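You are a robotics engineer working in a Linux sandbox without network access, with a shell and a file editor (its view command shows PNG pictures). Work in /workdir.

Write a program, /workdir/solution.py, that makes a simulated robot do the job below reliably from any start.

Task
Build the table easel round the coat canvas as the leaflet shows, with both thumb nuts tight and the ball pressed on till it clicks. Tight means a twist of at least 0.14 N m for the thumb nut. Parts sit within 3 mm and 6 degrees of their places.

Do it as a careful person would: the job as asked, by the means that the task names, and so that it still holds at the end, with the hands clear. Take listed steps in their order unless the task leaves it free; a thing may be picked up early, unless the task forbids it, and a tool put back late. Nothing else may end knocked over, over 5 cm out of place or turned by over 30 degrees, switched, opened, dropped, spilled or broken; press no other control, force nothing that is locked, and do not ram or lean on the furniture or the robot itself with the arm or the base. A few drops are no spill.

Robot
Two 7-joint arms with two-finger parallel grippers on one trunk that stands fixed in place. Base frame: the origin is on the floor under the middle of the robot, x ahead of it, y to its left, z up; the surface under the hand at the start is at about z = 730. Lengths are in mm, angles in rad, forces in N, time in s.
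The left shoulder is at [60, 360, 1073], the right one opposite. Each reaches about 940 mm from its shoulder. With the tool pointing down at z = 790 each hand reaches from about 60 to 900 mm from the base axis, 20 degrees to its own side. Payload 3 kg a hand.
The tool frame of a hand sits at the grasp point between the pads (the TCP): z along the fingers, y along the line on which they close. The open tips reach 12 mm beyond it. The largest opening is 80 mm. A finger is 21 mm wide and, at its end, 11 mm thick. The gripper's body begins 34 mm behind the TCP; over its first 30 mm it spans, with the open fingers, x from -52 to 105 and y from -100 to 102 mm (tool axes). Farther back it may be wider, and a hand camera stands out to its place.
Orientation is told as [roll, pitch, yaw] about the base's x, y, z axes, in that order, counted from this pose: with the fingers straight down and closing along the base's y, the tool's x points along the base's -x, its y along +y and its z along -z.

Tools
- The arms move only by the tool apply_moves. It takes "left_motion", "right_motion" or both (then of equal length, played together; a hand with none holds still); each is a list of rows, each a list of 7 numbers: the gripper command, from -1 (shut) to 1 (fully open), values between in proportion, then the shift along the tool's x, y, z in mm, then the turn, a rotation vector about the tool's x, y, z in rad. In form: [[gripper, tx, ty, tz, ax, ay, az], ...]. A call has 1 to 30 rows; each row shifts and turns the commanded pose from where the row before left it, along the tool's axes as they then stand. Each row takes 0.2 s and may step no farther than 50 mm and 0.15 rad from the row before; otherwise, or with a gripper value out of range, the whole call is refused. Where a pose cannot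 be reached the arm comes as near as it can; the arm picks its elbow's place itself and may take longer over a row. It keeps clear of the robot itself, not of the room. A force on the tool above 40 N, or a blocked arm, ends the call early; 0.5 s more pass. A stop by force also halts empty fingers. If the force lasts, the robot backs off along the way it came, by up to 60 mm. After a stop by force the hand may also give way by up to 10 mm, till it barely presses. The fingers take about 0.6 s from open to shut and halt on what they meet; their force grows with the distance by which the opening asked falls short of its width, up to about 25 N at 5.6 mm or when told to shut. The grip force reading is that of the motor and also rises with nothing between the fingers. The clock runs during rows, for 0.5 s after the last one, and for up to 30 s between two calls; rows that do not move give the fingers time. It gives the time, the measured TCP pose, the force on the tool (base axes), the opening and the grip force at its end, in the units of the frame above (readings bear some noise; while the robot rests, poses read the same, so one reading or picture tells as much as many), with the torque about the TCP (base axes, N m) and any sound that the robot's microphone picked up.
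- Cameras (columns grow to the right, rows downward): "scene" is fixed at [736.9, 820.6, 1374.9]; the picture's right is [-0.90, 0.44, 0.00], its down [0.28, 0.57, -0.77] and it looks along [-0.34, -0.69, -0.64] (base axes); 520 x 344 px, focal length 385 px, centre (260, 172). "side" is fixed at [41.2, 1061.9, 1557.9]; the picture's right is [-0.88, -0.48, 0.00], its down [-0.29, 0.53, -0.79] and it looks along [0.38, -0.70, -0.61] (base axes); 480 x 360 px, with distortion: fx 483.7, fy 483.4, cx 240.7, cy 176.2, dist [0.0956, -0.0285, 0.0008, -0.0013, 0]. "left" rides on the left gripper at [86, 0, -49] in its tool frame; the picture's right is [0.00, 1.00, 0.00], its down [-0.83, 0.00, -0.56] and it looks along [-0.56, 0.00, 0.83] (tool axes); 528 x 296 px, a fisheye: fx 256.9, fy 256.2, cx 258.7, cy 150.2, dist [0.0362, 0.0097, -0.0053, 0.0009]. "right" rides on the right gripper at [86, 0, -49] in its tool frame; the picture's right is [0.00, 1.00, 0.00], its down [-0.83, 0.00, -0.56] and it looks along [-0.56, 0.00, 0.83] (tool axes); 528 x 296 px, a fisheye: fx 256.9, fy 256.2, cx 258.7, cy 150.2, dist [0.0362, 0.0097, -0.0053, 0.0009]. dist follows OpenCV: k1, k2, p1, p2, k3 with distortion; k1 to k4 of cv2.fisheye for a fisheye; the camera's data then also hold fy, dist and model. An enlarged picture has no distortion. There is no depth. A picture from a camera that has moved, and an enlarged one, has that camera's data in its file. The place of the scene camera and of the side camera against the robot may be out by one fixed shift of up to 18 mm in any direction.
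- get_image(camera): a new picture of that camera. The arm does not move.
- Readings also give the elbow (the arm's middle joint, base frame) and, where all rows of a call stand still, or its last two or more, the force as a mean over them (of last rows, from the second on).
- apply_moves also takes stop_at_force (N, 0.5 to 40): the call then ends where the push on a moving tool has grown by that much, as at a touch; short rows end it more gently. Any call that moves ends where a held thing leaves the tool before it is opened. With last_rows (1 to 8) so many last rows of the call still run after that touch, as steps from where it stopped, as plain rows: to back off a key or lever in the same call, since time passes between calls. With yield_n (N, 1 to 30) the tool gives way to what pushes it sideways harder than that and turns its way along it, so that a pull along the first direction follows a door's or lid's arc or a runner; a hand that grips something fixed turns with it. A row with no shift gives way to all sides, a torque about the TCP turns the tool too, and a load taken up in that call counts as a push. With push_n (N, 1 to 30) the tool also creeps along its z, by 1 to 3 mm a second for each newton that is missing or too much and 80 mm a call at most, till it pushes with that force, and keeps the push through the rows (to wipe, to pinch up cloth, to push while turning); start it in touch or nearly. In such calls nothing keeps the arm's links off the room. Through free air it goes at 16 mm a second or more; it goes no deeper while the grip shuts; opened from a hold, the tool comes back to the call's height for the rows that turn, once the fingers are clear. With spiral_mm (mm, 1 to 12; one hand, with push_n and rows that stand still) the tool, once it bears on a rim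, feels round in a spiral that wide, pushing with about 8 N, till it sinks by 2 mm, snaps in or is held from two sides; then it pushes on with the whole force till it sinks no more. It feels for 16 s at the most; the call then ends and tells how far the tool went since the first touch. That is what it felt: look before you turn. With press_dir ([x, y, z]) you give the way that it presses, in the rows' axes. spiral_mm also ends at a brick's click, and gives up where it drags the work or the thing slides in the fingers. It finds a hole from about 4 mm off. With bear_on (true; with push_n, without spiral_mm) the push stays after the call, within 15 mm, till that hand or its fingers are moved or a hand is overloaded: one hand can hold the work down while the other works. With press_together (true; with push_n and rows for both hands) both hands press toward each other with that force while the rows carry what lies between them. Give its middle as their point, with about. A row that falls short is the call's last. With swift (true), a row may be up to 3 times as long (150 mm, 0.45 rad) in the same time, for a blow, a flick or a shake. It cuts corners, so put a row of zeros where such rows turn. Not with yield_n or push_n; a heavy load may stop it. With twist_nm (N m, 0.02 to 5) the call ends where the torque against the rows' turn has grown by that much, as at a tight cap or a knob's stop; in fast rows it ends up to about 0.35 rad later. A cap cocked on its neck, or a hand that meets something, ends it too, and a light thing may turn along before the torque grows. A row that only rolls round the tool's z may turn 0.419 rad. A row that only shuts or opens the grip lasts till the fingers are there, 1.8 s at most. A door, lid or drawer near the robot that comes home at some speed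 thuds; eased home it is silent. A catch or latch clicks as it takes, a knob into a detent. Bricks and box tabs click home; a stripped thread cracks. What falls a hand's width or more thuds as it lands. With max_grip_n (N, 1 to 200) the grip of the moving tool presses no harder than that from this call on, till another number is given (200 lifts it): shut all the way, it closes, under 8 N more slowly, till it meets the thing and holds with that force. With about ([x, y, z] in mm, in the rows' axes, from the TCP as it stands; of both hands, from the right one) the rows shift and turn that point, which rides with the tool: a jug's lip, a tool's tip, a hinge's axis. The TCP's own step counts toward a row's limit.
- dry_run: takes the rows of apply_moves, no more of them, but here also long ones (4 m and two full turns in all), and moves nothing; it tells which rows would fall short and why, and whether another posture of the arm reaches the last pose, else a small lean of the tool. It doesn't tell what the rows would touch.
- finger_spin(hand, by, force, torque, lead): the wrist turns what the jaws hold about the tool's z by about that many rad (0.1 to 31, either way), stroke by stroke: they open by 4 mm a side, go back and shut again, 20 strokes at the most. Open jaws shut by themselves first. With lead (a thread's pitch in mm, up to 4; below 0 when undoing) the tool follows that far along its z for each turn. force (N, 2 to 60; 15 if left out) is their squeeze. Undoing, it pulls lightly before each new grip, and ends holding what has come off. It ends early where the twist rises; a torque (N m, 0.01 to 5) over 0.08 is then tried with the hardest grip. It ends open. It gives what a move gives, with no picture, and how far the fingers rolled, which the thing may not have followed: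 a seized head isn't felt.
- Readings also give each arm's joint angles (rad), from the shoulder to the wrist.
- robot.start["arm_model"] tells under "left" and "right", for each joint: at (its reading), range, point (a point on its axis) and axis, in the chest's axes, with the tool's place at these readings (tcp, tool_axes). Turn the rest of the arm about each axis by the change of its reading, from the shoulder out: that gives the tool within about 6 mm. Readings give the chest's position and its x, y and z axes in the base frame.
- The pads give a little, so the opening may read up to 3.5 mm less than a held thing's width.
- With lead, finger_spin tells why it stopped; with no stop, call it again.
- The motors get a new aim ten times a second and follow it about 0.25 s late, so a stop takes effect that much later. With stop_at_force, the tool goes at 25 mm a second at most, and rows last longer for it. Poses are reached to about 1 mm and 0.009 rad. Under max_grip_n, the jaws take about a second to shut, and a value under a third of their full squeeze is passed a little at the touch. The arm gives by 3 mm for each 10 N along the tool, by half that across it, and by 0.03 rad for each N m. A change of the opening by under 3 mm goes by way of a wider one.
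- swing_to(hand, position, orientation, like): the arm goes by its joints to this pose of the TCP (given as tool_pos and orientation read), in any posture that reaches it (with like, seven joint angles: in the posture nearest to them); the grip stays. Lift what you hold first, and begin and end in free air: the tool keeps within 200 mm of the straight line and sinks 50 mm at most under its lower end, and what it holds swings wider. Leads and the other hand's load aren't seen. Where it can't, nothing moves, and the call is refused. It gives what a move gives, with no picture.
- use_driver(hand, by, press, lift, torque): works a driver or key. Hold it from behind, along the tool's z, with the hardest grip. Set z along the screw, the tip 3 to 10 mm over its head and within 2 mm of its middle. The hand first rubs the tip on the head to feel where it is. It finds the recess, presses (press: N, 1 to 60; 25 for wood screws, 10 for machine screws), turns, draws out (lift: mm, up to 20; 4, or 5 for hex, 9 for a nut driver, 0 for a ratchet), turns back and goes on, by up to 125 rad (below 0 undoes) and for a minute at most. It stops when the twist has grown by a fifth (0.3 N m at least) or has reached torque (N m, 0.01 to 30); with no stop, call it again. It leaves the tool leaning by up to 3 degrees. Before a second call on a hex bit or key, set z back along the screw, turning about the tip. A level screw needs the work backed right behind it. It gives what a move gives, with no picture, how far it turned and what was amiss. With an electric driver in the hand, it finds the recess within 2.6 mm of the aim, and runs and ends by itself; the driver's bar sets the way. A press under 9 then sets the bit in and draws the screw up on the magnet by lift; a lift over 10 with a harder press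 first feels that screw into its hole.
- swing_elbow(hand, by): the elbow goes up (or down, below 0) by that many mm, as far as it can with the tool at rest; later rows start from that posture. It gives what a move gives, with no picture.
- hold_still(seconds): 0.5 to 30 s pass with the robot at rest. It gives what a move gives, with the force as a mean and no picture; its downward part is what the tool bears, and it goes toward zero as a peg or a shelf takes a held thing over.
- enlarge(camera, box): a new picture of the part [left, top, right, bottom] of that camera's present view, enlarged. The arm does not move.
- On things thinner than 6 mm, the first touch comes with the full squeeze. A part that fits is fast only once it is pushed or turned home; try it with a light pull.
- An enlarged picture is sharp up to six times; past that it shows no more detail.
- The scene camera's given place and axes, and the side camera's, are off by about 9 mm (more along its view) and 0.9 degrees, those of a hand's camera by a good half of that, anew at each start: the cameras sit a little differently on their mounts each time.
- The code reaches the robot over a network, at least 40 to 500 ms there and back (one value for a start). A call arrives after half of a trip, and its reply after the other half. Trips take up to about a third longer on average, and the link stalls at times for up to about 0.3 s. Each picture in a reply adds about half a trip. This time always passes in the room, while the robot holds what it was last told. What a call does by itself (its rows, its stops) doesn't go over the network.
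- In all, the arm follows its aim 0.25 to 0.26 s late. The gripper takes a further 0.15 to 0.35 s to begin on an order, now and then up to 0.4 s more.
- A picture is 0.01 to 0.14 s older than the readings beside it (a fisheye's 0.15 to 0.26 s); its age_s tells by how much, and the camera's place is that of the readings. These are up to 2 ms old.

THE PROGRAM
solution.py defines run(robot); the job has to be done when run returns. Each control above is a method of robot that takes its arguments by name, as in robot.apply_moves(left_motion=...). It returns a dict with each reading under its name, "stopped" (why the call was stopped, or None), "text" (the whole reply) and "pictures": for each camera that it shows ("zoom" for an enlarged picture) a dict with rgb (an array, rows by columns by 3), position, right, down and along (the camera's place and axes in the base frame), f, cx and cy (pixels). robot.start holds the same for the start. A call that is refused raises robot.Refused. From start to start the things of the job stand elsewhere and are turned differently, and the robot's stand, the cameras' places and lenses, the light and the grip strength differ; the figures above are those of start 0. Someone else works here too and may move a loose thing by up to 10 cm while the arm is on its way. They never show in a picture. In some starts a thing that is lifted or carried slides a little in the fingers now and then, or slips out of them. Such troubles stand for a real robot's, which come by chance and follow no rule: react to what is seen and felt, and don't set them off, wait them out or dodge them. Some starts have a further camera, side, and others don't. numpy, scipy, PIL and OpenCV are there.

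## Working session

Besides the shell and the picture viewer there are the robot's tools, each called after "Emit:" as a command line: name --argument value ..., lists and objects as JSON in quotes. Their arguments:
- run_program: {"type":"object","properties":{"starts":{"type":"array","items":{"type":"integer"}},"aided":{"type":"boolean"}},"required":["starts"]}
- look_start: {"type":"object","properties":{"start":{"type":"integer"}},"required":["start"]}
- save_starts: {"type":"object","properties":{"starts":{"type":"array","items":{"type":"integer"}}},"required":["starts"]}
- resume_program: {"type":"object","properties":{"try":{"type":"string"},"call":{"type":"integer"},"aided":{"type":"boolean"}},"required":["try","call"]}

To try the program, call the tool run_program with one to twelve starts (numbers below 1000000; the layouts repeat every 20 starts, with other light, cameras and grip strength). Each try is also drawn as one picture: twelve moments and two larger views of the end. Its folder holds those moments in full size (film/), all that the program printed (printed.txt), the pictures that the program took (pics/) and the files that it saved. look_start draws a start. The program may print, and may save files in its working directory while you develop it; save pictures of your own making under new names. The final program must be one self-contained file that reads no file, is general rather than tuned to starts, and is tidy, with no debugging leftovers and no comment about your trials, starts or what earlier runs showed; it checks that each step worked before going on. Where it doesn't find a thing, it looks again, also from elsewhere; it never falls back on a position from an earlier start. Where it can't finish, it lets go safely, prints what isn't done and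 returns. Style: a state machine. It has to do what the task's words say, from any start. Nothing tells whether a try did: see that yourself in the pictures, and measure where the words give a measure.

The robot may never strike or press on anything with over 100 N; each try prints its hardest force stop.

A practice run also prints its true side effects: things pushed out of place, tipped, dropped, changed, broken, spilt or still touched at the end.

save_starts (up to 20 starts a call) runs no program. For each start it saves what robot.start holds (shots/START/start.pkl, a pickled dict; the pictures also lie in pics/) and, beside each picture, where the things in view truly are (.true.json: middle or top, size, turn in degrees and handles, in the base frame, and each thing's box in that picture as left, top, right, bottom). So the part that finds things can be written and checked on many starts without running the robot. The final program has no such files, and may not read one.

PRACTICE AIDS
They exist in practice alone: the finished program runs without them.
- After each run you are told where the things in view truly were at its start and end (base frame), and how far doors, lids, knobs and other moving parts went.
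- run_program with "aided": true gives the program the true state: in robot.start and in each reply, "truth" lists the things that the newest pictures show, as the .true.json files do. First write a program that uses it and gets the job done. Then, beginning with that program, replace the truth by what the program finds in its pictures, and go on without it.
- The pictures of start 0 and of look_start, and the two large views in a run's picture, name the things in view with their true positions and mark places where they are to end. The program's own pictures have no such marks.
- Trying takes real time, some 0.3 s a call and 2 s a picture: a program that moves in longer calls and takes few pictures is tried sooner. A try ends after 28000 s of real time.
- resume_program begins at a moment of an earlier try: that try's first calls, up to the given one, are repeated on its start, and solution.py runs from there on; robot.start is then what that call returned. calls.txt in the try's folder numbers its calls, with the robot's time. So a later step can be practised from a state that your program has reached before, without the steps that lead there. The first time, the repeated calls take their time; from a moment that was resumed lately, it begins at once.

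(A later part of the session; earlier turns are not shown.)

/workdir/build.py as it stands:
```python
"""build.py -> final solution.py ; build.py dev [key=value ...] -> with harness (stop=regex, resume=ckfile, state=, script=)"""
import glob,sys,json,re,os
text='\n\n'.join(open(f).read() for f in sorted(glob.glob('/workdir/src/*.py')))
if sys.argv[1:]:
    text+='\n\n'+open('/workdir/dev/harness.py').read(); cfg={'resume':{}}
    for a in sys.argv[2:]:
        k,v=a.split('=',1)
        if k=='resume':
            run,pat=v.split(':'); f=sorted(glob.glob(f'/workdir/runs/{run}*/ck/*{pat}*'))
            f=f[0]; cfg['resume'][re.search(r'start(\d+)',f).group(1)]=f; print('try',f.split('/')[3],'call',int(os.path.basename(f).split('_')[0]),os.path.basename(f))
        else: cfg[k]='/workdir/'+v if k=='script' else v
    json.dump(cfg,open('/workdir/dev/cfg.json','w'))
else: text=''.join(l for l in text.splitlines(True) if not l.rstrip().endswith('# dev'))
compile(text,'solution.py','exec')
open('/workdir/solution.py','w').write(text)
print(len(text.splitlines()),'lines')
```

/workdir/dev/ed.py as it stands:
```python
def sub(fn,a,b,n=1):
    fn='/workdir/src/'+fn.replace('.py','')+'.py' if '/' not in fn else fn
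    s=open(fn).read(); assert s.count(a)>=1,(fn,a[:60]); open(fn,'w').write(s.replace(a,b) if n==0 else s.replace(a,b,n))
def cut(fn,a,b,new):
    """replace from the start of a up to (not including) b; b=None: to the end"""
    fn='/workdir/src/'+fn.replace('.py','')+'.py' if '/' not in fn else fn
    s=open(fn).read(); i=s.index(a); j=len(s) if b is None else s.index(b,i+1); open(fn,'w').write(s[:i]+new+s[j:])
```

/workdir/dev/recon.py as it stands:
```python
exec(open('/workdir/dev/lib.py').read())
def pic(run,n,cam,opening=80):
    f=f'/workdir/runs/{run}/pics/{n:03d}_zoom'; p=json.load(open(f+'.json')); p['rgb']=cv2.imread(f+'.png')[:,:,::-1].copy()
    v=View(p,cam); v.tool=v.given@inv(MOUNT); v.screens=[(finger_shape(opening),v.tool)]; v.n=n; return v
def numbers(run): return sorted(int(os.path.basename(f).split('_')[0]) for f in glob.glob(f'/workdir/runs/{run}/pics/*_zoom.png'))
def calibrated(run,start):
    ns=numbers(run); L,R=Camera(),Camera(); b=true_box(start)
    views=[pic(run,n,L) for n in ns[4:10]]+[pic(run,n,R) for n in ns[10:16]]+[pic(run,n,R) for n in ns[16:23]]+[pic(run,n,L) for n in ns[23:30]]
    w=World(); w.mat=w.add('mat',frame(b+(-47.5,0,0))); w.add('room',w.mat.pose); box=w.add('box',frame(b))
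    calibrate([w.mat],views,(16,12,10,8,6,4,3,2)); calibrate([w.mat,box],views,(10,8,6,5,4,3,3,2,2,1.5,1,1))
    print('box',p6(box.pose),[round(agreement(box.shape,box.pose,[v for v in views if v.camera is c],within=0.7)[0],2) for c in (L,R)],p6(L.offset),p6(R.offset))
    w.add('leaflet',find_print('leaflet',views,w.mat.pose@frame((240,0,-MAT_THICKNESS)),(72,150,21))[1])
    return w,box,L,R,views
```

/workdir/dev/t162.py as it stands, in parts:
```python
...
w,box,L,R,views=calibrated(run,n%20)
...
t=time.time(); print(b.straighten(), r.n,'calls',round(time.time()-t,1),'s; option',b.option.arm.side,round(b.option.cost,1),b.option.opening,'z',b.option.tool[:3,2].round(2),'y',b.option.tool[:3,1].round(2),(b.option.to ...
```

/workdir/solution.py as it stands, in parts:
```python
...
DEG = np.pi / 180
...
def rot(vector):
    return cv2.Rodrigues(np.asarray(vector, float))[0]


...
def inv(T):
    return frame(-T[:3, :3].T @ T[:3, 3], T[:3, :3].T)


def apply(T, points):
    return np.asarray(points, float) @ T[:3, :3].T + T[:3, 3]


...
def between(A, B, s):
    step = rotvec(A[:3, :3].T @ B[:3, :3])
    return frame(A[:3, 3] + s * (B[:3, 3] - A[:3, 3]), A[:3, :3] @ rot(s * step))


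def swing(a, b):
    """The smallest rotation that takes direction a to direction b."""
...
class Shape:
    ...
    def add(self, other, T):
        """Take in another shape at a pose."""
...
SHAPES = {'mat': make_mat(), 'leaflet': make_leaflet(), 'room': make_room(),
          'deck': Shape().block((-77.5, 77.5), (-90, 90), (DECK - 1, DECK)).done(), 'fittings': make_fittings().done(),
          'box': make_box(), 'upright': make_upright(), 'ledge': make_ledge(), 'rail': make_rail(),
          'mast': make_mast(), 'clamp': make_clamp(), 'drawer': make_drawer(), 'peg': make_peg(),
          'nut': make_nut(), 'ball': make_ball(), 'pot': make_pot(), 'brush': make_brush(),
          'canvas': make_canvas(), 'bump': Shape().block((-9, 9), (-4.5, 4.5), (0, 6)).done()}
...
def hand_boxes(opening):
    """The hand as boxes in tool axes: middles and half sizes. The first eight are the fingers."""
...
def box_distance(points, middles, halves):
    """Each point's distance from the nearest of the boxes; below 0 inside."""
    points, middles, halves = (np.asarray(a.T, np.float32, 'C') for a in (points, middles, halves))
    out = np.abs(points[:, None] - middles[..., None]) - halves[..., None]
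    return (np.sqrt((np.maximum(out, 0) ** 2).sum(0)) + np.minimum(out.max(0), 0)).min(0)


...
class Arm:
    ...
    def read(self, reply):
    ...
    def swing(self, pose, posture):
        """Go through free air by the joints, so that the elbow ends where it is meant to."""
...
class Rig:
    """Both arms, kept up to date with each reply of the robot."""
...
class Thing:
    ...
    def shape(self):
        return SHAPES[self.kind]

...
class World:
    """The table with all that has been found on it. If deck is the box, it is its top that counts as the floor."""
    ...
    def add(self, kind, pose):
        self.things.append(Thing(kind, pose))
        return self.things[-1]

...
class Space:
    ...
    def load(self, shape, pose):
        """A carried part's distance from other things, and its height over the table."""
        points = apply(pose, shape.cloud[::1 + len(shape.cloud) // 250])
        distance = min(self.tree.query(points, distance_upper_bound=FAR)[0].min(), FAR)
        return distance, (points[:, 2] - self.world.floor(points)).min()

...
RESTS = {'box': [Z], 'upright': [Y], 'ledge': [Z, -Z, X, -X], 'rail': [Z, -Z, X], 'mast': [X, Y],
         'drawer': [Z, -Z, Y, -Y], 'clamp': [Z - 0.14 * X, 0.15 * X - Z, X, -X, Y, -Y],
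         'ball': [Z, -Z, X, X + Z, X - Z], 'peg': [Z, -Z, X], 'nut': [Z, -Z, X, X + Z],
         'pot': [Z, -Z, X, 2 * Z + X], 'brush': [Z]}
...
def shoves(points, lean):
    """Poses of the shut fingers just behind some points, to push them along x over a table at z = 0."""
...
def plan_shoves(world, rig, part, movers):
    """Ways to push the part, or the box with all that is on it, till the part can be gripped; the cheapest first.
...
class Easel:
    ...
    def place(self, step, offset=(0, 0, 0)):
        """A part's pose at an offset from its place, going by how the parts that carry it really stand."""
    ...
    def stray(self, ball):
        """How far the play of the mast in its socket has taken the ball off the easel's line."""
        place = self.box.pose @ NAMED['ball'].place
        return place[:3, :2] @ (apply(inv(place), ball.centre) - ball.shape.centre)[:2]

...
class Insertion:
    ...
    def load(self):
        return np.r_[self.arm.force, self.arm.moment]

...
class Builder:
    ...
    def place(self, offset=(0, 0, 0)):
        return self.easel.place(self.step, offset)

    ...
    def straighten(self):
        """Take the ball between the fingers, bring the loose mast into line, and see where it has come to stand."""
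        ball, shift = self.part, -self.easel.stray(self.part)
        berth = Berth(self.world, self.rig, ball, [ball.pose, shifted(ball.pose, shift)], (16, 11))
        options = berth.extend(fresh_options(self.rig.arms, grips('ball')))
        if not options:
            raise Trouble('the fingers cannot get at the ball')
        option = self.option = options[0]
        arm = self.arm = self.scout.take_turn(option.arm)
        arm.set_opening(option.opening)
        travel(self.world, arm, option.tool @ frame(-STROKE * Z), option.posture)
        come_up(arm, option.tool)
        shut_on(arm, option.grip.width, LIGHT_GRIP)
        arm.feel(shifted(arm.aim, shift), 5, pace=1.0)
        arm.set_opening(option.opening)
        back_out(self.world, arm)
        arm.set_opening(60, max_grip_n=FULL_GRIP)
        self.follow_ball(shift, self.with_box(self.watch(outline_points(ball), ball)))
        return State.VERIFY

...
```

```bash
cd /workdir; python3 - <<'E'
exec(open('/workdir/dev/ed.py').read())
sub('k_builder','''        """Take the ball between the fingers, bring the loose mast into line, and see where it has come to stand."""
        ball, shift = self.part, -self.easel.stray(self.part)
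''','''        """Draw the loose mast into line by its ball; a little too far forward, since its weight takes it back."""
        ball, shift = self.part, -self.easel.stray(self.part) - 1.0 * self.place()[:3, 0]
''')
E
python3 build.py; awk 'length>120' solution.py; grep -n "def on_easel" -A4 solution.py
cat > dev/t165b.py <<'E'
exec(open('/workdir/dev/recon.py').read())
import types
note=lambda *a:None
T,L,R=pickle.load(open('/workdir/dev/w165.pkl','rb')); w=World()
for k,P,bi in T: w.add(k,P).built_in=bi
w.mat=w.things[0]; rail=w.things[-1]; box=next(t for t in w.things if t.kind=='box')
rig=Rig(types.SimpleNamespace(start=pickle.load(open('/workdir/shots/5/start.pkl','rb'))))
for o in plan_shoves(w,rig,rail,[rail])[:4]:
    pts=apply(rail.pose,rail.shape.cloud)
    print(round(o.cost,1),(o.tool-o.before.tool)[:2,3].round(),'gaps',[round(float(box_distance(apply(inv(between(o.before.tool,o.tool,f)),pts),*hand_boxes(0)).min()),1) for f in (0,.3,.6,1)])
for kind in ('box','peg','nut','ball','pot','clamp','drawer','brush','ledge','mast','upright'):
    sh=SHAPES[kind]; out=[]
    for a in (0,90,180,270) if kind=='box' else (0,30,60,90):
        R0=rot(a*DEG*Z)@swing(RESTS[kind][0],Z); p=(sh.cloud-sh.centre)@R0.T; p[:,2]-=p[:,2].min()
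        out.append((len(shoves(p,0)),round(float(p[np.abs(p[:,1])<12,0].min()-p[:,0].min()),1)))
    print(kind,out)
E
(timeout 60 python3 dev/t165b.py > /tmp/a.txt 2>&1 & timeout 60 python3 dev/t162.py 162 > /tmp/b.txt 2>&1; wait); tail -n 16 /tmp/a.txt; tail -n 3 /tmp/b.txt; python3 -c "import solution"; diff dev/final_v3.py solution.py | grep -c '^[<>]'
```

```text
3521 lines
2550:def on_easel(x, y, z, R=None):
2551-    """A pose in the box's axes; x, y and z count along the leaning easel, from between the uprights' feet."""
2552-    return SOCKETS @ frame((x, y, z - SOCKET_DEPTH), R)
2553-
2554-
3.1 [  0. -35.] gaps [3.3, -2.8, -3.4, -3.4]
3.5 [ 30. -18.] gaps [13.6, 5.5, -0.0, -3.7]
4.0 [ 18. -30.] gaps [7.8, 0.1, -3.4, -3.1]
5.7 [ 56. -32.] gaps [13.6, 0.7, -3.7, -3.7]
box [(119, 0.0), (88, 0.0), (63, 0.0), (91, 0.0)]
peg [(156, 0.0), (156, 0.0), (156, 0.0), (156, 0.0)]
nut [(156, 0.0), (156, 0.0), (156, 0.0), (156, 0.0)]
ball [(156, 0.0), (156, 0.0), (156, 0.0), (156, 0.0)]
pot [(156, 0.0), (156, 0.0), (156, 0.0), (156, 0.0)]
clamp [(156, 0.2), (156, 0.0), (156, 0.0), (156, 0.0)]
drawer [(156, 0.0), (152, 0.5), (151, 11.6), (152, 0.0)]
brush [(144, 0.0), (150, 20.5), (144, 24.2), (151, 0.0)]
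ledge [(154, 0.0), (149, 22.3), (128, 4.3), (143, 0.0)]
mast [(145, 0.0), (152, 5.3), (140, 11.6), (142, 0.0)]
upright [(156, 0.0), (143, 32.8), (100, 41.5), (154, 0.0)]
162 stray after follow [ 5.6  0.4 -0.8]
after measure [ 5.7  0.5 -0.8] (np.float64(0.7989888208589052), 158)
State.VERIFY 17 calls 6.2 s; option right 0.8 39.8 z [ 0.11  0.17 -0.98] y [-0.5   0.86  0.1 ] [ 6.  -0.5  3.3] [-0.9  0.2  0.1]
55
```

```bash
cd /workdir; cp solution.py dev/final_v4.py; grep -c "# dev" solution.py
```

```text
0
```

Emit:
run_program --starts '[166,167,168,169,170,171,172,173,174,175]'

```text
start 166: the program ran to its end; ended at 2664 s after 1281 calls; force stops 0; side effects: none; picture: runs/053_start166/film.png
truly, at the start (base frame, mm): easel upright middle [515.0, 317.0, 753.0], turned 108.0 degrees; brass peg middle [636.0, -240.0, 744.0], turned -66.0 degrees; easel upright middle [567.0, 317.0, 753.0], turned 108.0 degrees; brass peg middle [794.0, -5.0, 744.0], turned 65.0 degrees; easel ledge middle [637.0, 315.0, 746.0], turned -90.0 degrees; head rail middle [715.0, 315.0, 747.0], turned -90.0 degrees; easel mast middle [775.0, 316.0, 755.0], turned 155.0 degrees; coat canvas middle [770.0, -195.0, 813.0], turned -90.0 degrees; canvas clamp middle [492.0, -225.0, 746.0], turned 125.0 degrees; pencil drawer middle [608.0, -350.0, 741.0], turned -47.0 degrees; blue water pot middle [570.0, 37.0, 753.0], turned -107.0 degrees; short red brush middle [693.0, -145.0, 751.0], turned -180.0 degrees; thumb nut middle [489.0, -11.0, 745.0], turned -131.0 degrees; thumb nut middle [643.0, -98.0, 745.0], turned 137.0 degrees; ball finial middle [578.0, -35.0, 750.0], turned -128.0 degrees; easel box middle [687.0, 80.0, 770.0], turned -90.0 degrees
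truly, at the end (base frame, mm): easel upright middle [726.0, 130.0, 861.0], turned -92.0 degrees; brass peg middle [710.0, 131.0, 816.0], turned -95.0 degrees; easel upright middle [726.0, 31.0, 861.0], turned -91.0 degrees; brass peg middle [711.0, 31.0, 816.0], turned -97.0 degrees; easel ledge middle [709.0, 80.0, 831.0], turned -90.0 degrees; head rail middle [735.0, 81.0, 925.0], turned -89.0 degrees; easel mast middle [744.0, 81.0, 968.0], turned -89.0 degrees; coat canvas middle [712.0, 81.0, 910.0], turned -89.0 degrees; canvas clamp middle [734.0, 81.0, 987.0], turned -89.0 degrees; pencil drawer middle [662.0, 81.0, 757.0], turned -90.0 degrees; blue water pot middle [638.0, 18.0, 790.0], turned 99.0 degrees; short red brush middle [631.0, 104.0, 788.0], turned 0.0 degrees; thumb nut middle [737.0, 130.0, 940.0], turned 30.0 degrees; thumb nut middle [737.0, 31.0, 940.0], turned -133.0 degrees; ball finial middle [754.0, 81.0, 1018.0], turned 160.0 degrees
The easel is built.

start 167: the program ran to its end; ended at 2244 s after 1129 calls; force stops 0; side effects: none; picture: runs/053_start167/film.png
truly, at the start (base frame, mm): easel upright middle [515.0, 367.0, 753.0], turned 107.0 degrees; brass peg middle [462.0, -256.0, 750.0], turned -177.0 degrees; easel upright middle [567.0, 367.0, 753.0], turned 107.0 degrees; brass peg middle [522.0, -269.0, 750.0], turned 30.0 degrees; easel ledge middle [713.0, 439.0, 746.0], turned -80.0 degrees; head rail middle [516.0, 164.0, 747.0], turned 93.0 degrees; easel mast middle [775.0, 366.0, 755.0], turned 156.0 degrees; coat canvas middle [770.0, -145.0, 813.0], turned -90.0 degrees; canvas clamp middle [658.0, 268.0, 746.0], turned -102.0 degrees; pencil drawer middle [563.0, -25.0,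 749.0], turned -90.0 degrees; blue water pot middle [473.0, -180.0, 753.0], turned 29.0 degrees; short red brush middle [693.0, -95.0, 751.0], turned -180.0 degrees; thumb nut middle [848.0, -150.0, 737.0], turned 58.0 degrees; thumb nut middle [674.0, -279.0, 737.0], turned -88.0 degrees; ball finial middle [603.0, -91.0, 750.0], turned 134.0 degrees; easel box middle [687.0, 130.0, 770.0], turned -90.0 degrees
truly, at the end (base frame, mm): easel upright middle [701.0, 180.0, 861.0], turned -92.0 degrees; brass peg middle [686.0, 181.0, 816.0], turned 110.0 degrees; easel upright middle [702.0, 81.0, 861.0], turned -91.0 degrees; brass peg middle [686.0, 81.0, 816.0], turned 83.0 degrees; easel ledge middle [684.0, 130.0, 831.0], turned -90.0 degrees; head rail middle [711.0, 131.0, 925.0], turned 91.0 degrees; easel mast middle [718.0, 131.0, 968.0], turned -89.0 degrees; coat canvas middle [687.0, 130.0, 910.0], turned -89.0 degrees; canvas clamp middle [707.0, 130.0, 987.0], turned -89.0 degrees; pencil drawer middle [638.0, 131.0, 757.0], turned -90.0 degrees; blue water pot middle [614.0, 68.0, 790.0], turned -143.0 degrees; short red brush middle [606.0, 153.0, 788.0], turned 1.0 degrees; thumb nut middle [713.0, 180.0, 940.0], turned -3.0 degrees; thumb nut middle [713.0, 81.0, 940.0], turned 0.0 degrees; ball finial middle [726.0, 131.0, 1018.0], turned -75.0 degrees
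The easel is built.

start 168: the program ran to its end; ended at 3174 s after 1363 calls; force stops 0; side effects: none; picture: runs/053_start168/film.png
truly, at the start (base frame, mm): easel upright middle [515.0, 167.0, 753.0], turned 106.0 degrees; brass peg middle [554.0, -332.0, 744.0], turned 36.0 degrees; easel upright middle [567.0, 167.0, 753.0], turned 106.0 degrees; brass peg middle [719.0, -193.0, 744.0], turned 10.0 degrees; easel ledge middle [637.0, 165.0, 746.0], turned -90.0 degrees; head rail middle [727.0, 236.0, 747.0], turned -78.0 degrees; easel mast middle [775.0, 166.0, 755.0], turned 152.0 degrees; coat canvas middle [770.0, -345.0, 813.0], turned -90.0 degrees; canvas clamp middle [532.0, -27.0, 746.0], turned -177.0 degrees; pencil drawer middle [563.0, -225.0, 749.0], turned -90.0 degrees; blue water pot middle [455.0, -268.0, 749.0], turned 48.0 degrees; short red brush middle [693.0, -295.0, 751.0], turned -180.0 degrees; thumb nut middle [525.0, -81.0, 745.0], turned -147.0 degrees; thumb nut middle [600.0, -332.0, 745.0], turned -95.0 degrees; ball finial middle [862.0, -320.0, 742.0], turned -126.0 degrees; easel box middle [688.0, -70.0, 770.0], turned -90.0 degrees
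truly, at the end (base frame, mm): easel upright middle [726.0, -20.0, 861.0], turned -92.0 degrees; brass peg middle [710.0, -19.0, 816.0], turned 81.0 degrees; easel upright middle [726.0, -119.0, 861.0], turned -90.0 degrees; brass peg middle [711.0, -120.0, 816.0], turned 68.0 degrees; easel ledge middle [709.0, -70.0, 831.0], turned -90.0 degrees; head rail middle [735.0, -69.0, 925.0], turned 91.0 degrees; easel mast middle [744.0, -70.0, 968.0], turned -89.0 degrees; coat canvas middle [712.0, -68.0, 910.0], turned -89.0 degrees; canvas clamp middle [734.0, -69.0, 987.0], turned -89.0 degrees; pencil drawer middle [662.0, -70.0, 757.0], turned -90.0 degrees; blue water pot middle [638.0, -132.0, 790.0], turned -99.0 degrees; short red brush middle [632.0, -46.0, 788.0], turned 180.0 degrees; thumb nut middle [738.0, -119.0, 940.0], turned 32.0 degrees; thumb nut middle [737.0, -20.0, 940.0], turned -30.0 degrees; ball finial middle [754.0, -70.0, 1018.0], turned -90.0 degrees
PICK: the fingers met something on their way
PUT_DOWN: the peg slipped out of the fingers
CARRY: the peg slipped out of the fingers
RECOVER: the right arm was stopped: stopped in row 1 (right hand): the held thing left the tool; the commanded pose is now the measured one
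PICK: the peg slipped out of the fingers
The easel is built.

start 169: the program ran to its end; ended at 2739 s after 1463 calls; force stops 0; side effects: none; picture: runs/053_start169/film.png
truly, at the start (base frame, mm): easel upright middle [365.0, 217.0, 753.0], turned 102.0 degrees; brass peg middle [402.0, -362.0, 744.0], turned -29.0 degrees; easel upright middle [417.0, 217.0, 753.0], turned 102.0 degrees; brass peg middle [458.0, -258.0, 744.0], turned 35.0 degrees; easel ledge middle [371.0, 64.0, 746.0], turned -18.0 degrees; head rail middle [614.0, 306.0, 747.0], turned 11.0 degrees; easel mast middle [625.0, 216.0, 755.0], turned 142.0 degrees; coat canvas middle [620.0, -295.0, 813.0], turned -90.0 degrees; canvas clamp middle [700.0, -292.0, 738.0], turned 110.0 degrees; pencil drawer middle [354.0, -203.0, 749.0], turned 116.0 degrees; blue water pot middle [422.0, -494.0, 745.0], turned 139.0 degrees; short red brush middle [543.0, -245.0, 751.0], turned -180.0 degrees; thumb nut middle [357.0, -102.0, 745.0], turned 43.0 degrees; thumb nut middle [428.0, -50.0, 745.0], turned 152.0 degrees; ball finial middle [370.0, -13.0, 750.0], turned 24.0 degrees; easel box middle [538.0, -20.0, 770.0], turned -90.0 degrees
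truly, at the end (base frame, mm): easel upright middle [576.0, 30.0, 861.0], turned -92.0 degrees; brass peg middle [561.0, 31.0, 816.0], turned -87.0 degrees; easel upright middle [576.0, -69.0, 861.0], turned 89.0 degrees; brass peg middle [561.0, -70.0, 816.0], turned 84.0 degrees; easel ledge middle [559.0, -20.0, 831.0], turned -90.0 degrees; head rail middle [585.0, -19.0, 925.0], turned -89.0 degrees; easel mast middle [594.0, -20.0, 968.0], turned -89.0 degrees; coat canvas middle [561.0, -19.0, 910.0], turned -90.0 degrees; canvas clamp middle [584.0, -20.0, 987.0], turned -90.0 degrees; pencil drawer middle [514.0, -20.0, 757.0], turned -90.0 degrees; blue water pot middle [488.0, -82.0, 790.0], turned 80.0 degrees; short red brush middle [481.0, 4.0, 788.0], turned 0.0 degrees; thumb nut middle [587.0, 30.0, 940.0], turned 52.0 degrees; thumb nut middle [587.0, -69.0, 940.0], turned 15.0 degrees; ball finial middle [603.0, -20.0, 1018.0], turned -148.0 degrees
CARRY: the upright slipped out of the fingers
PICK: the upright slipped out of the fingers
RECOVER: the left arm was stopped: stopped in row 1 (left hand): the held thing left the tool; the commanded pose is now the measured one
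INSERT: the ledge binds on its way in
PICK: the canvas slipped out of the fingers
CARRY: the pot slipped out of the fingers
CONFIRM: the brush did not go in
The easel is built.

start 170: the program ran to its end; ended at 2739 s after 1354 calls; force stops 0; side effects: none; picture: runs/053_start170/film.png
truly, at the start (base frame, mm): easel upright middle [515.0, 317.0, 753.0], turned 109.0 degrees; brass peg middle [458.0, -32.0, 750.0], turned 29.0 degrees; easel upright middle [567.0, 317.0, 753.0], turned 109.0 degrees; brass peg middle [808.0, -232.0, 744.0], turned -75.0 degrees; easel ledge middle [628.0, 373.0, 746.0], turned 87.0 degrees; head rail middle [705.0, 258.0, 747.0], turned 104.0 degrees; easel mast middle [775.0, 316.0, 755.0], turned 156.0 degrees; coat canvas middle [770.0, -195.0, 813.0], turned -90.0 degrees; canvas clamp middle [573.0, 156.0, 746.0], turned -176.0 degrees; pencil drawer middle [637.0, -312.0, 746.0], turned -34.0 degrees; blue water pot middle [513.0, 106.0, 753.0], turned -78.0 degrees; short red brush middle [693.0, -145.0, 751.0], turned -180.0 degrees; thumb nut middle [560.0, -157.0, 745.0], turned -131.0 degrees; thumb nut middle [528.0, -279.0, 739.0], turned 1.0 degrees; ball finial middle [483.0, -303.0, 742.0], turned 94.0 degrees; easel box middle [687.0, 80.0, 770.0], turned -90.0 degrees
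truly, at the end (base frame, mm): easel upright middle [726.0, 130.0, 861.0], turned -92.0 degrees; brass peg middle [711.0, 31.0, 816.0], turned 65.0 degrees; easel upright middle [726.0, 31.0, 861.0], turned -90.0 degrees; easel ledge middle [709.0, 80.0, 831.0], turned -90.0 degrees; head rail middle [735.0, 81.0, 925.0], turned 91.0 degrees; easel mast middle [743.0, 81.0, 968.0], turned -89.0 degrees; coat canvas middle [711.0, 80.0, 910.0], turned -89.0 degrees; canvas clamp middle [734.0, 81.0, 987.0], turned -89.0 degrees; pencil drawer middle [663.0, 81.0, 757.0], turned -90.0 degrees; blue water pot middle [639.0, 18.0, 790.0], turned 159.0 degrees; short red brush middle [631.0, 104.0, 788.0], turned 1.0 degrees; thumb nut middle [737.0, 31.0, 940.0], turned -72.0 degrees; thumb nut middle [737.0, 130.0, 940.0], turned 11.0 degrees; ball finial middle [753.0, 81.0, 1018.0], turned 49.0 degrees
The easel is built.

start 171: the program ran to its end; ended at 3423 s after 2013 calls; force stops 0; side effects: none; picture: runs/053_start171/film.png
truly, at the start (base frame, mm): easel upright middle [515.0, 317.0, 753.0], turned 105.0 degrees; brass peg middle [594.0, -182.0, 745.0], turned -92.0 degrees; easel upright middle [567.0, 317.0, 753.0], turned 105.0 degrees; brass peg middle [740.0, -239.0, 744.0], turned 56.0 degrees; easel ledge middle [626.0, 273.0, 746.0], turned -85.0 degrees; head rail middle [696.0, 290.0, 747.0], turned 85.0 degrees; easel mast middle [775.0, 316.0, 755.0], turned 147.0 degrees; coat canvas middle [770.0, -195.0, 813.0], turned -90.0 degrees; canvas clamp middle [524.0, 57.0, 746.0], turned 106.0 degrees; pencil drawer middle [473.0, -154.0, 749.0], turned -14.0 degrees; blue water pot middle [689.0, -283.0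, 749.0], turned -103.0 degrees; short red brush middle [693.0, -145.0, 751.0], turned -180.0 degrees; thumb nut middle [487.0, 0.0, 745.0], turned 132.0 degrees; thumb nut middle [445.0, 66.0, 737.0], turned 96.0 degrees; ball finial middle [656.0, -137.0, 750.0], turned 97.0 degrees; easel box middle [688.0, 80.0, 770.0], turned -90.0 degrees
truly, at the end (base frame, mm): easel upright middle [726.0, 130.0, 861.0], turned -92.0 degrees; brass peg middle [711.0, 30.0, 816.0], turned 110.0 degrees; easel upright middle [726.0, 31.0, 861.0], turned -91.0 degrees; brass peg middle [710.0, 131.0, 816.0], turned -95.0 degrees; easel ledge middle [709.0, 80.0, 831.0], turned -90.0 degrees; head rail middle [735.0, 80.0, 925.0], turned 91.0 degrees; easel mast middle [744.0, 80.0, 968.0], turned -89.0 degrees; coat canvas middle [531.0, -402.0, 738.0], turned -40.0 degrees; canvas clamp middle [524.0, 57.0, 746.0], turned 106.0 degrees; pencil drawer middle [473.0, -154.0, 749.0], turned -14.0 degrees; blue water pot middle [689.0, -284.0, 749.0], turned -102.0 degrees; short red brush middle [693.0, -145.0, 751.0], turned -180.0 degrees; thumb nut middle [737.0, 31.0, 940.0], turned -134.0 degrees; thumb nut middle [737.0, 130.0, 940.0], turned 177.0 degrees; ball finial middle [656.0, -137.0, 750.0], turned 97.0 degrees
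PICK: the ledge slipped out of the fingers
CARRY: the canvas slipped out of the fingers
FIND: no canvas is in sight
FIND: no canvas is in sight
FIND: no canvas is in sight
FIND: no canvas is in sight
FIND: no canvas is in sight
FIND: no canvas is in sight
FIND: no canvas is in sight
FIND: no canvas is in sight
FIND: no canvas is in sight
FIND: no canvas is in sight
FIND: no canvas is in sight
Not done: canvas, clamp, ball, drawer, pot, brush

start 172: the program ran to its end; ended at 2678 s after 1278 calls; force stops 0; side effects: none; picture: runs/053_start172/film.png
truly, at the start (base frame, mm): easel upright middle [365.0, 267.0, 753.0], turned 112.0 degrees; brass peg middle [319.0, -346.0, 750.0], turned -163.0 degrees; easel upright middle [417.0, 267.0, 753.0], turned 112.0 degrees; brass peg middle [578.0, -224.0, 744.0], turned -173.0 degrees; easel ledge middle [487.0, 265.0, 746.0], turned -90.0 degrees; head rail middle [592.0, 288.0, 747.0], turned -91.0 degrees; easel mast middle [625.0, 266.0, 755.0], turned 161.0 degrees; coat canvas middle [620.0, -245.0, 813.0], turned -90.0 degrees; canvas clamp middle [685.0, -237.0, 742.0], turned -148.0 degrees; pencil drawer middle [467.0, -364.0, 746.0], turned 123.0 degrees; blue water pot middle [300.0, -268.0, 745.0], turned -55.0 degrees; short red brush middle [543.0, -195.0, 751.0], turned -180.0 degrees; thumb nut middle [408.0, 113.0, 745.0], turned -127.0 degrees; thumb nut middle [502.0, -136.0, 745.0], turned -98.0 degrees; ball finial middle [390.0, -27.0, 750.0], turned 68.0 degrees; easel box middle [537.0, 30.0, 770.0], turned -90.0 degrees
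truly, at the end (base frame, mm): easel upright middle [576.0, 80.0, 861.0], turned -92.0 degrees; brass peg middle [561.0, -19.0, 816.0], turned -115.0 degrees; easel upright middle [576.0, -19.0, 861.0], turned -91.0 degrees; brass peg middle [560.0, 81.0, 816.0], turned -87.0 degrees; easel ledge middle [559.0, 30.0, 831.0], turned -90.0 degrees; head rail middle [585.0, 31.0, 925.0], turned 91.0 degrees; easel mast middle [593.0, 31.0, 968.0], turned -89.0 degrees; coat canvas middle [561.0, 29.0, 910.0], turned -90.0 degrees; canvas clamp middle [584.0, 30.0, 987.0], turned -89.0 degrees; pencil drawer middle [514.0, 30.0, 757.0], turned -90.0 degrees; blue water pot middle [489.0, -31.0, 790.0], turned 91.0 degrees; short red brush middle [481.0, 54.0, 788.0], turned 179.0 degrees; thumb nut middle [587.0, 80.0, 940.0], turned -126.0 degrees; thumb nut middle [587.0, -19.0, 940.0], turned -137.0 degrees; ball finial middle [603.0, 31.0, 1018.0], turned -41.0 degrees
The easel is built.

start 173: the program ran to its end; ended at 2718 s after 1276 calls; force stops 0; side effects: none; picture: runs/053_start173/film.png
truly, at the start (base frame, mm): easel upright middle [465.0, 217.0, 753.0], turned 107.0 degrees; brass peg middle [666.0, -381.0, 750.0], turned -32.0 degrees; easel upright middle [517.0, 217.0, 753.0], turned 107.0 degrees; brass peg middle [463.0, -59.0, 744.0], turned 50.0 degrees; easel ledge middle [587.0, 215.0, 746.0], turned -90.0 degrees; head rail middle [659.0, 171.0, 747.0], turned 76.0 degrees; easel mast middle [725.0, 216.0, 755.0], turned 157.0 degrees; coat canvas middle [720.0, -295.0, 813.0], turned -90.0 degrees; canvas clamp middle [581.0, -368.0, 746.0], turned 128.0 degrees; pencil drawer middle [480.0, 34.0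, 749.0], turned 140.0 degrees; blue water pot middle [487.0, -159.0, 753.0], turned 41.0 degrees; short red brush middle [643.0, -245.0, 751.0], turned -180.0 degrees; thumb nut middle [492.0, -383.0, 741.0], turned 2.0 degrees; thumb nut middle [540.0, -441.0, 737.0], turned -74.0 degrees; ball finial middle [567.0, -167.0, 750.0], turned -28.0 degrees; easel box middle [638.0, -20.0, 770.0], turned -90.0 degrees
truly, at the end (base frame, mm): easel upright middle [676.0, 30.0, 861.0], turned -92.0 degrees; brass peg middle [661.0, -69.0, 816.0], turned 88.0 degrees; easel upright middle [676.0, -70.0, 861.0], turned -90.0 degrees; brass peg middle [661.0, 31.0, 816.0], turned 89.0 degrees; easel ledge middle [659.0, -20.0, 831.0], turned -90.0 degrees; head rail middle [685.0, -20.0, 925.0], turned -89.0 degrees; easel mast middle [692.0, -20.0, 968.0], turned -89.0 degrees; coat canvas middle [661.0, -18.0, 910.0], turned -90.0 degrees; canvas clamp middle [681.0, -21.0, 988.0], turned -89.0 degrees; pencil drawer middle [614.0, -20.0, 757.0], turned -90.0 degrees; blue water pot middle [588.0, -82.0, 790.0], turned -156.0 degrees; short red brush middle [581.0, 5.0, 788.0], turned 0.0 degrees; thumb nut middle [687.0, -70.0, 940.0], turned 143.0 degrees; thumb nut middle [687.0, 30.0, 940.0], turned 67.0 degrees; ball finial middle [699.0, -20.0, 1018.0], turned -55.0 degrees
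PICK: the fingers met something on their way
PICK: the fingers met something on their way
PUT_DOWN: the rail slipped out of the fingers
PICK: the nut slipped out of the fingers
The easel is built.

start 174: the program ran to its end; ended at 2460 s after 1253 calls; force stops 0; side effects: none; picture: runs/053_start174/film.png
truly, at the start (base frame, mm): easel upright middle [465.0, 317.0, 753.0], turned 109.0 degrees; brass peg middle [750.0, -244.0, 744.0], turned -75.0 degrees; easel upright middle [517.0, 317.0, 753.0], turned 109.0 degrees; brass peg middle [499.0, -12.0, 744.0], turned -63.0 degrees; easel ledge middle [587.0, 315.0, 746.0], turned -90.0 degrees; head rail middle [642.0, 416.0, 747.0], turned 92.0 degrees; easel mast middle [725.0, 316.0, 755.0], turned 154.0 degrees; coat canvas middle [720.0, -195.0, 813.0], turned -90.0 degrees; canvas clamp middle [440.0, -259.0, 743.0], turned -23.0 degrees; pencil drawer middle [513.0, -75.0, 749.0], turned -90.0 degrees; blue water pot middle [403.0, -38.0, 749.0], turned -33.0 degrees; short red brush middle [643.0, -145.0, 751.0], turned -180.0 degrees; thumb nut middle [603.0, -277.0, 740.0], turned -25.0 degrees; thumb nut middle [673.0, -213.0, 745.0], turned -12.0 degrees; ball finial middle [486.0, 36.0, 750.0], turned -123.0 degrees; easel box middle [637.0, 80.0, 770.0], turned -90.0 degrees
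truly, at the end (base frame, mm): easel upright middle [676.0, 130.0, 861.0], turned -92.0 degrees; brass peg middle [660.0, 130.0, 816.0], turned -91.0 degrees; easel upright middle [676.0, 30.0, 861.0], turned -91.0 degrees; brass peg middle [661.0, 30.0, 816.0], turned 94.0 degrees; easel ledge middle [659.0, 80.0, 831.0], turned -90.0 degrees; head rail middle [685.0, 80.0, 925.0], turned 91.0 degrees; easel mast middle [694.0, 81.0, 968.0], turned -89.0 degrees; coat canvas middle [661.0, 79.0, 910.0], turned -89.0 degrees; canvas clamp middle [684.0, 81.0, 987.0], turned -89.0 degrees; pencil drawer middle [613.0, 80.0, 757.0], turned -90.0 degrees; blue water pot middle [588.0, 19.0, 790.0], turned 157.0 degrees; short red brush middle [582.0, 104.0, 788.0], turned 0.0 degrees; thumb nut middle [687.0, 130.0, 940.0], turned -19.0 degrees; thumb nut middle [687.0, 31.0, 940.0], turned -21.0 degrees; ball finial middle [704.0, 81.0, 1018.0], turned -77.0 degrees
PICK: the fingers met something on their way
The easel is built.

start 175: the program ran to its end; ended at 3356 s after 1433 calls; force stops 0; side effects: none; picture: runs/053_start175/film.png
truly, at the start (base frame, mm): easel upright middle [565.0, 367.0, 753.0], turned 109.0 degrees; brass peg middle [749.0, -228.0, 739.0], turned -125.0 degrees; easel upright middle [617.0, 367.0, 753.0], turned 109.0 degrees; brass peg middle [849.0, 41.0, 745.0], turned 29.0 degrees; easel ledge middle [686.0, 354.0, 746.0], turned 75.0 degrees; head rail middle [778.0, 456.0, 747.0], turned -1.0 degrees; easel mast middle [825.0, 366.0, 755.0], turned 156.0 degrees; coat canvas middle [820.0, -145.0, 813.0], turned -90.0 degrees; canvas clamp middle [799.0, -1.0, 750.0], turned -15.0 degrees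; pencil drawer middle [547.0, 2.0, 749.0], turned -1.0 degrees; blue water pot middle [636.0, -232.0, 750.0], turned -41.0 degrees; short red brush middle [743.0, -95.0, 751.0], turned -180.0 degrees; thumb nut middle [525.0, -191.0, 745.0], turned -133.0 degrees; thumb nut middle [559.0, -277.0, 737.0], turned 116.0 degrees; ball finial middle [689.0, -14.0, 750.0], turned -107.0 degrees; easel box middle [737.0, 130.0, 770.0], turned -90.0 degrees
truly, at the end (base frame, mm): easel upright middle [741.0, 180.0, 861.0], turned -92.0 degrees; brass peg middle [726.0, 180.0, 816.0], turned 65.0 degrees; easel upright middle [741.0, 81.0, 861.0], turned -91.0 degrees; brass peg middle [726.0, 81.0, 816.0], turned -86.0 degrees; easel ledge middle [724.0, 131.0, 831.0], turned -90.0 degrees; head rail middle [751.0, 131.0, 925.0], turned 91.0 degrees; easel mast middle [759.0, 131.0, 968.0], turned -89.0 degrees; coat canvas middle [727.0, 130.0, 910.0], turned -90.0 degrees; canvas clamp middle [749.0, 131.0, 987.0], turned -90.0 degrees; pencil drawer middle [679.0, 131.0, 757.0], turned -90.0 degrees; blue water pot middle [653.0, 68.0, 790.0], turned 77.0 degrees; short red brush middle [646.0, 155.0, 788.0], turned 0.0 degrees; thumb nut middle [753.0, 81.0, 940.0], turned -23.0 degrees; thumb nut middle [752.0, 180.0, 940.0], turned -96.0 degrees; ball finial middle [769.0, 131.0, 1018.0], turned 119.0 degrees
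PICK: the rail slipped out of the fingers
PICK: the nut is no longer where it was
The easel is built.
```

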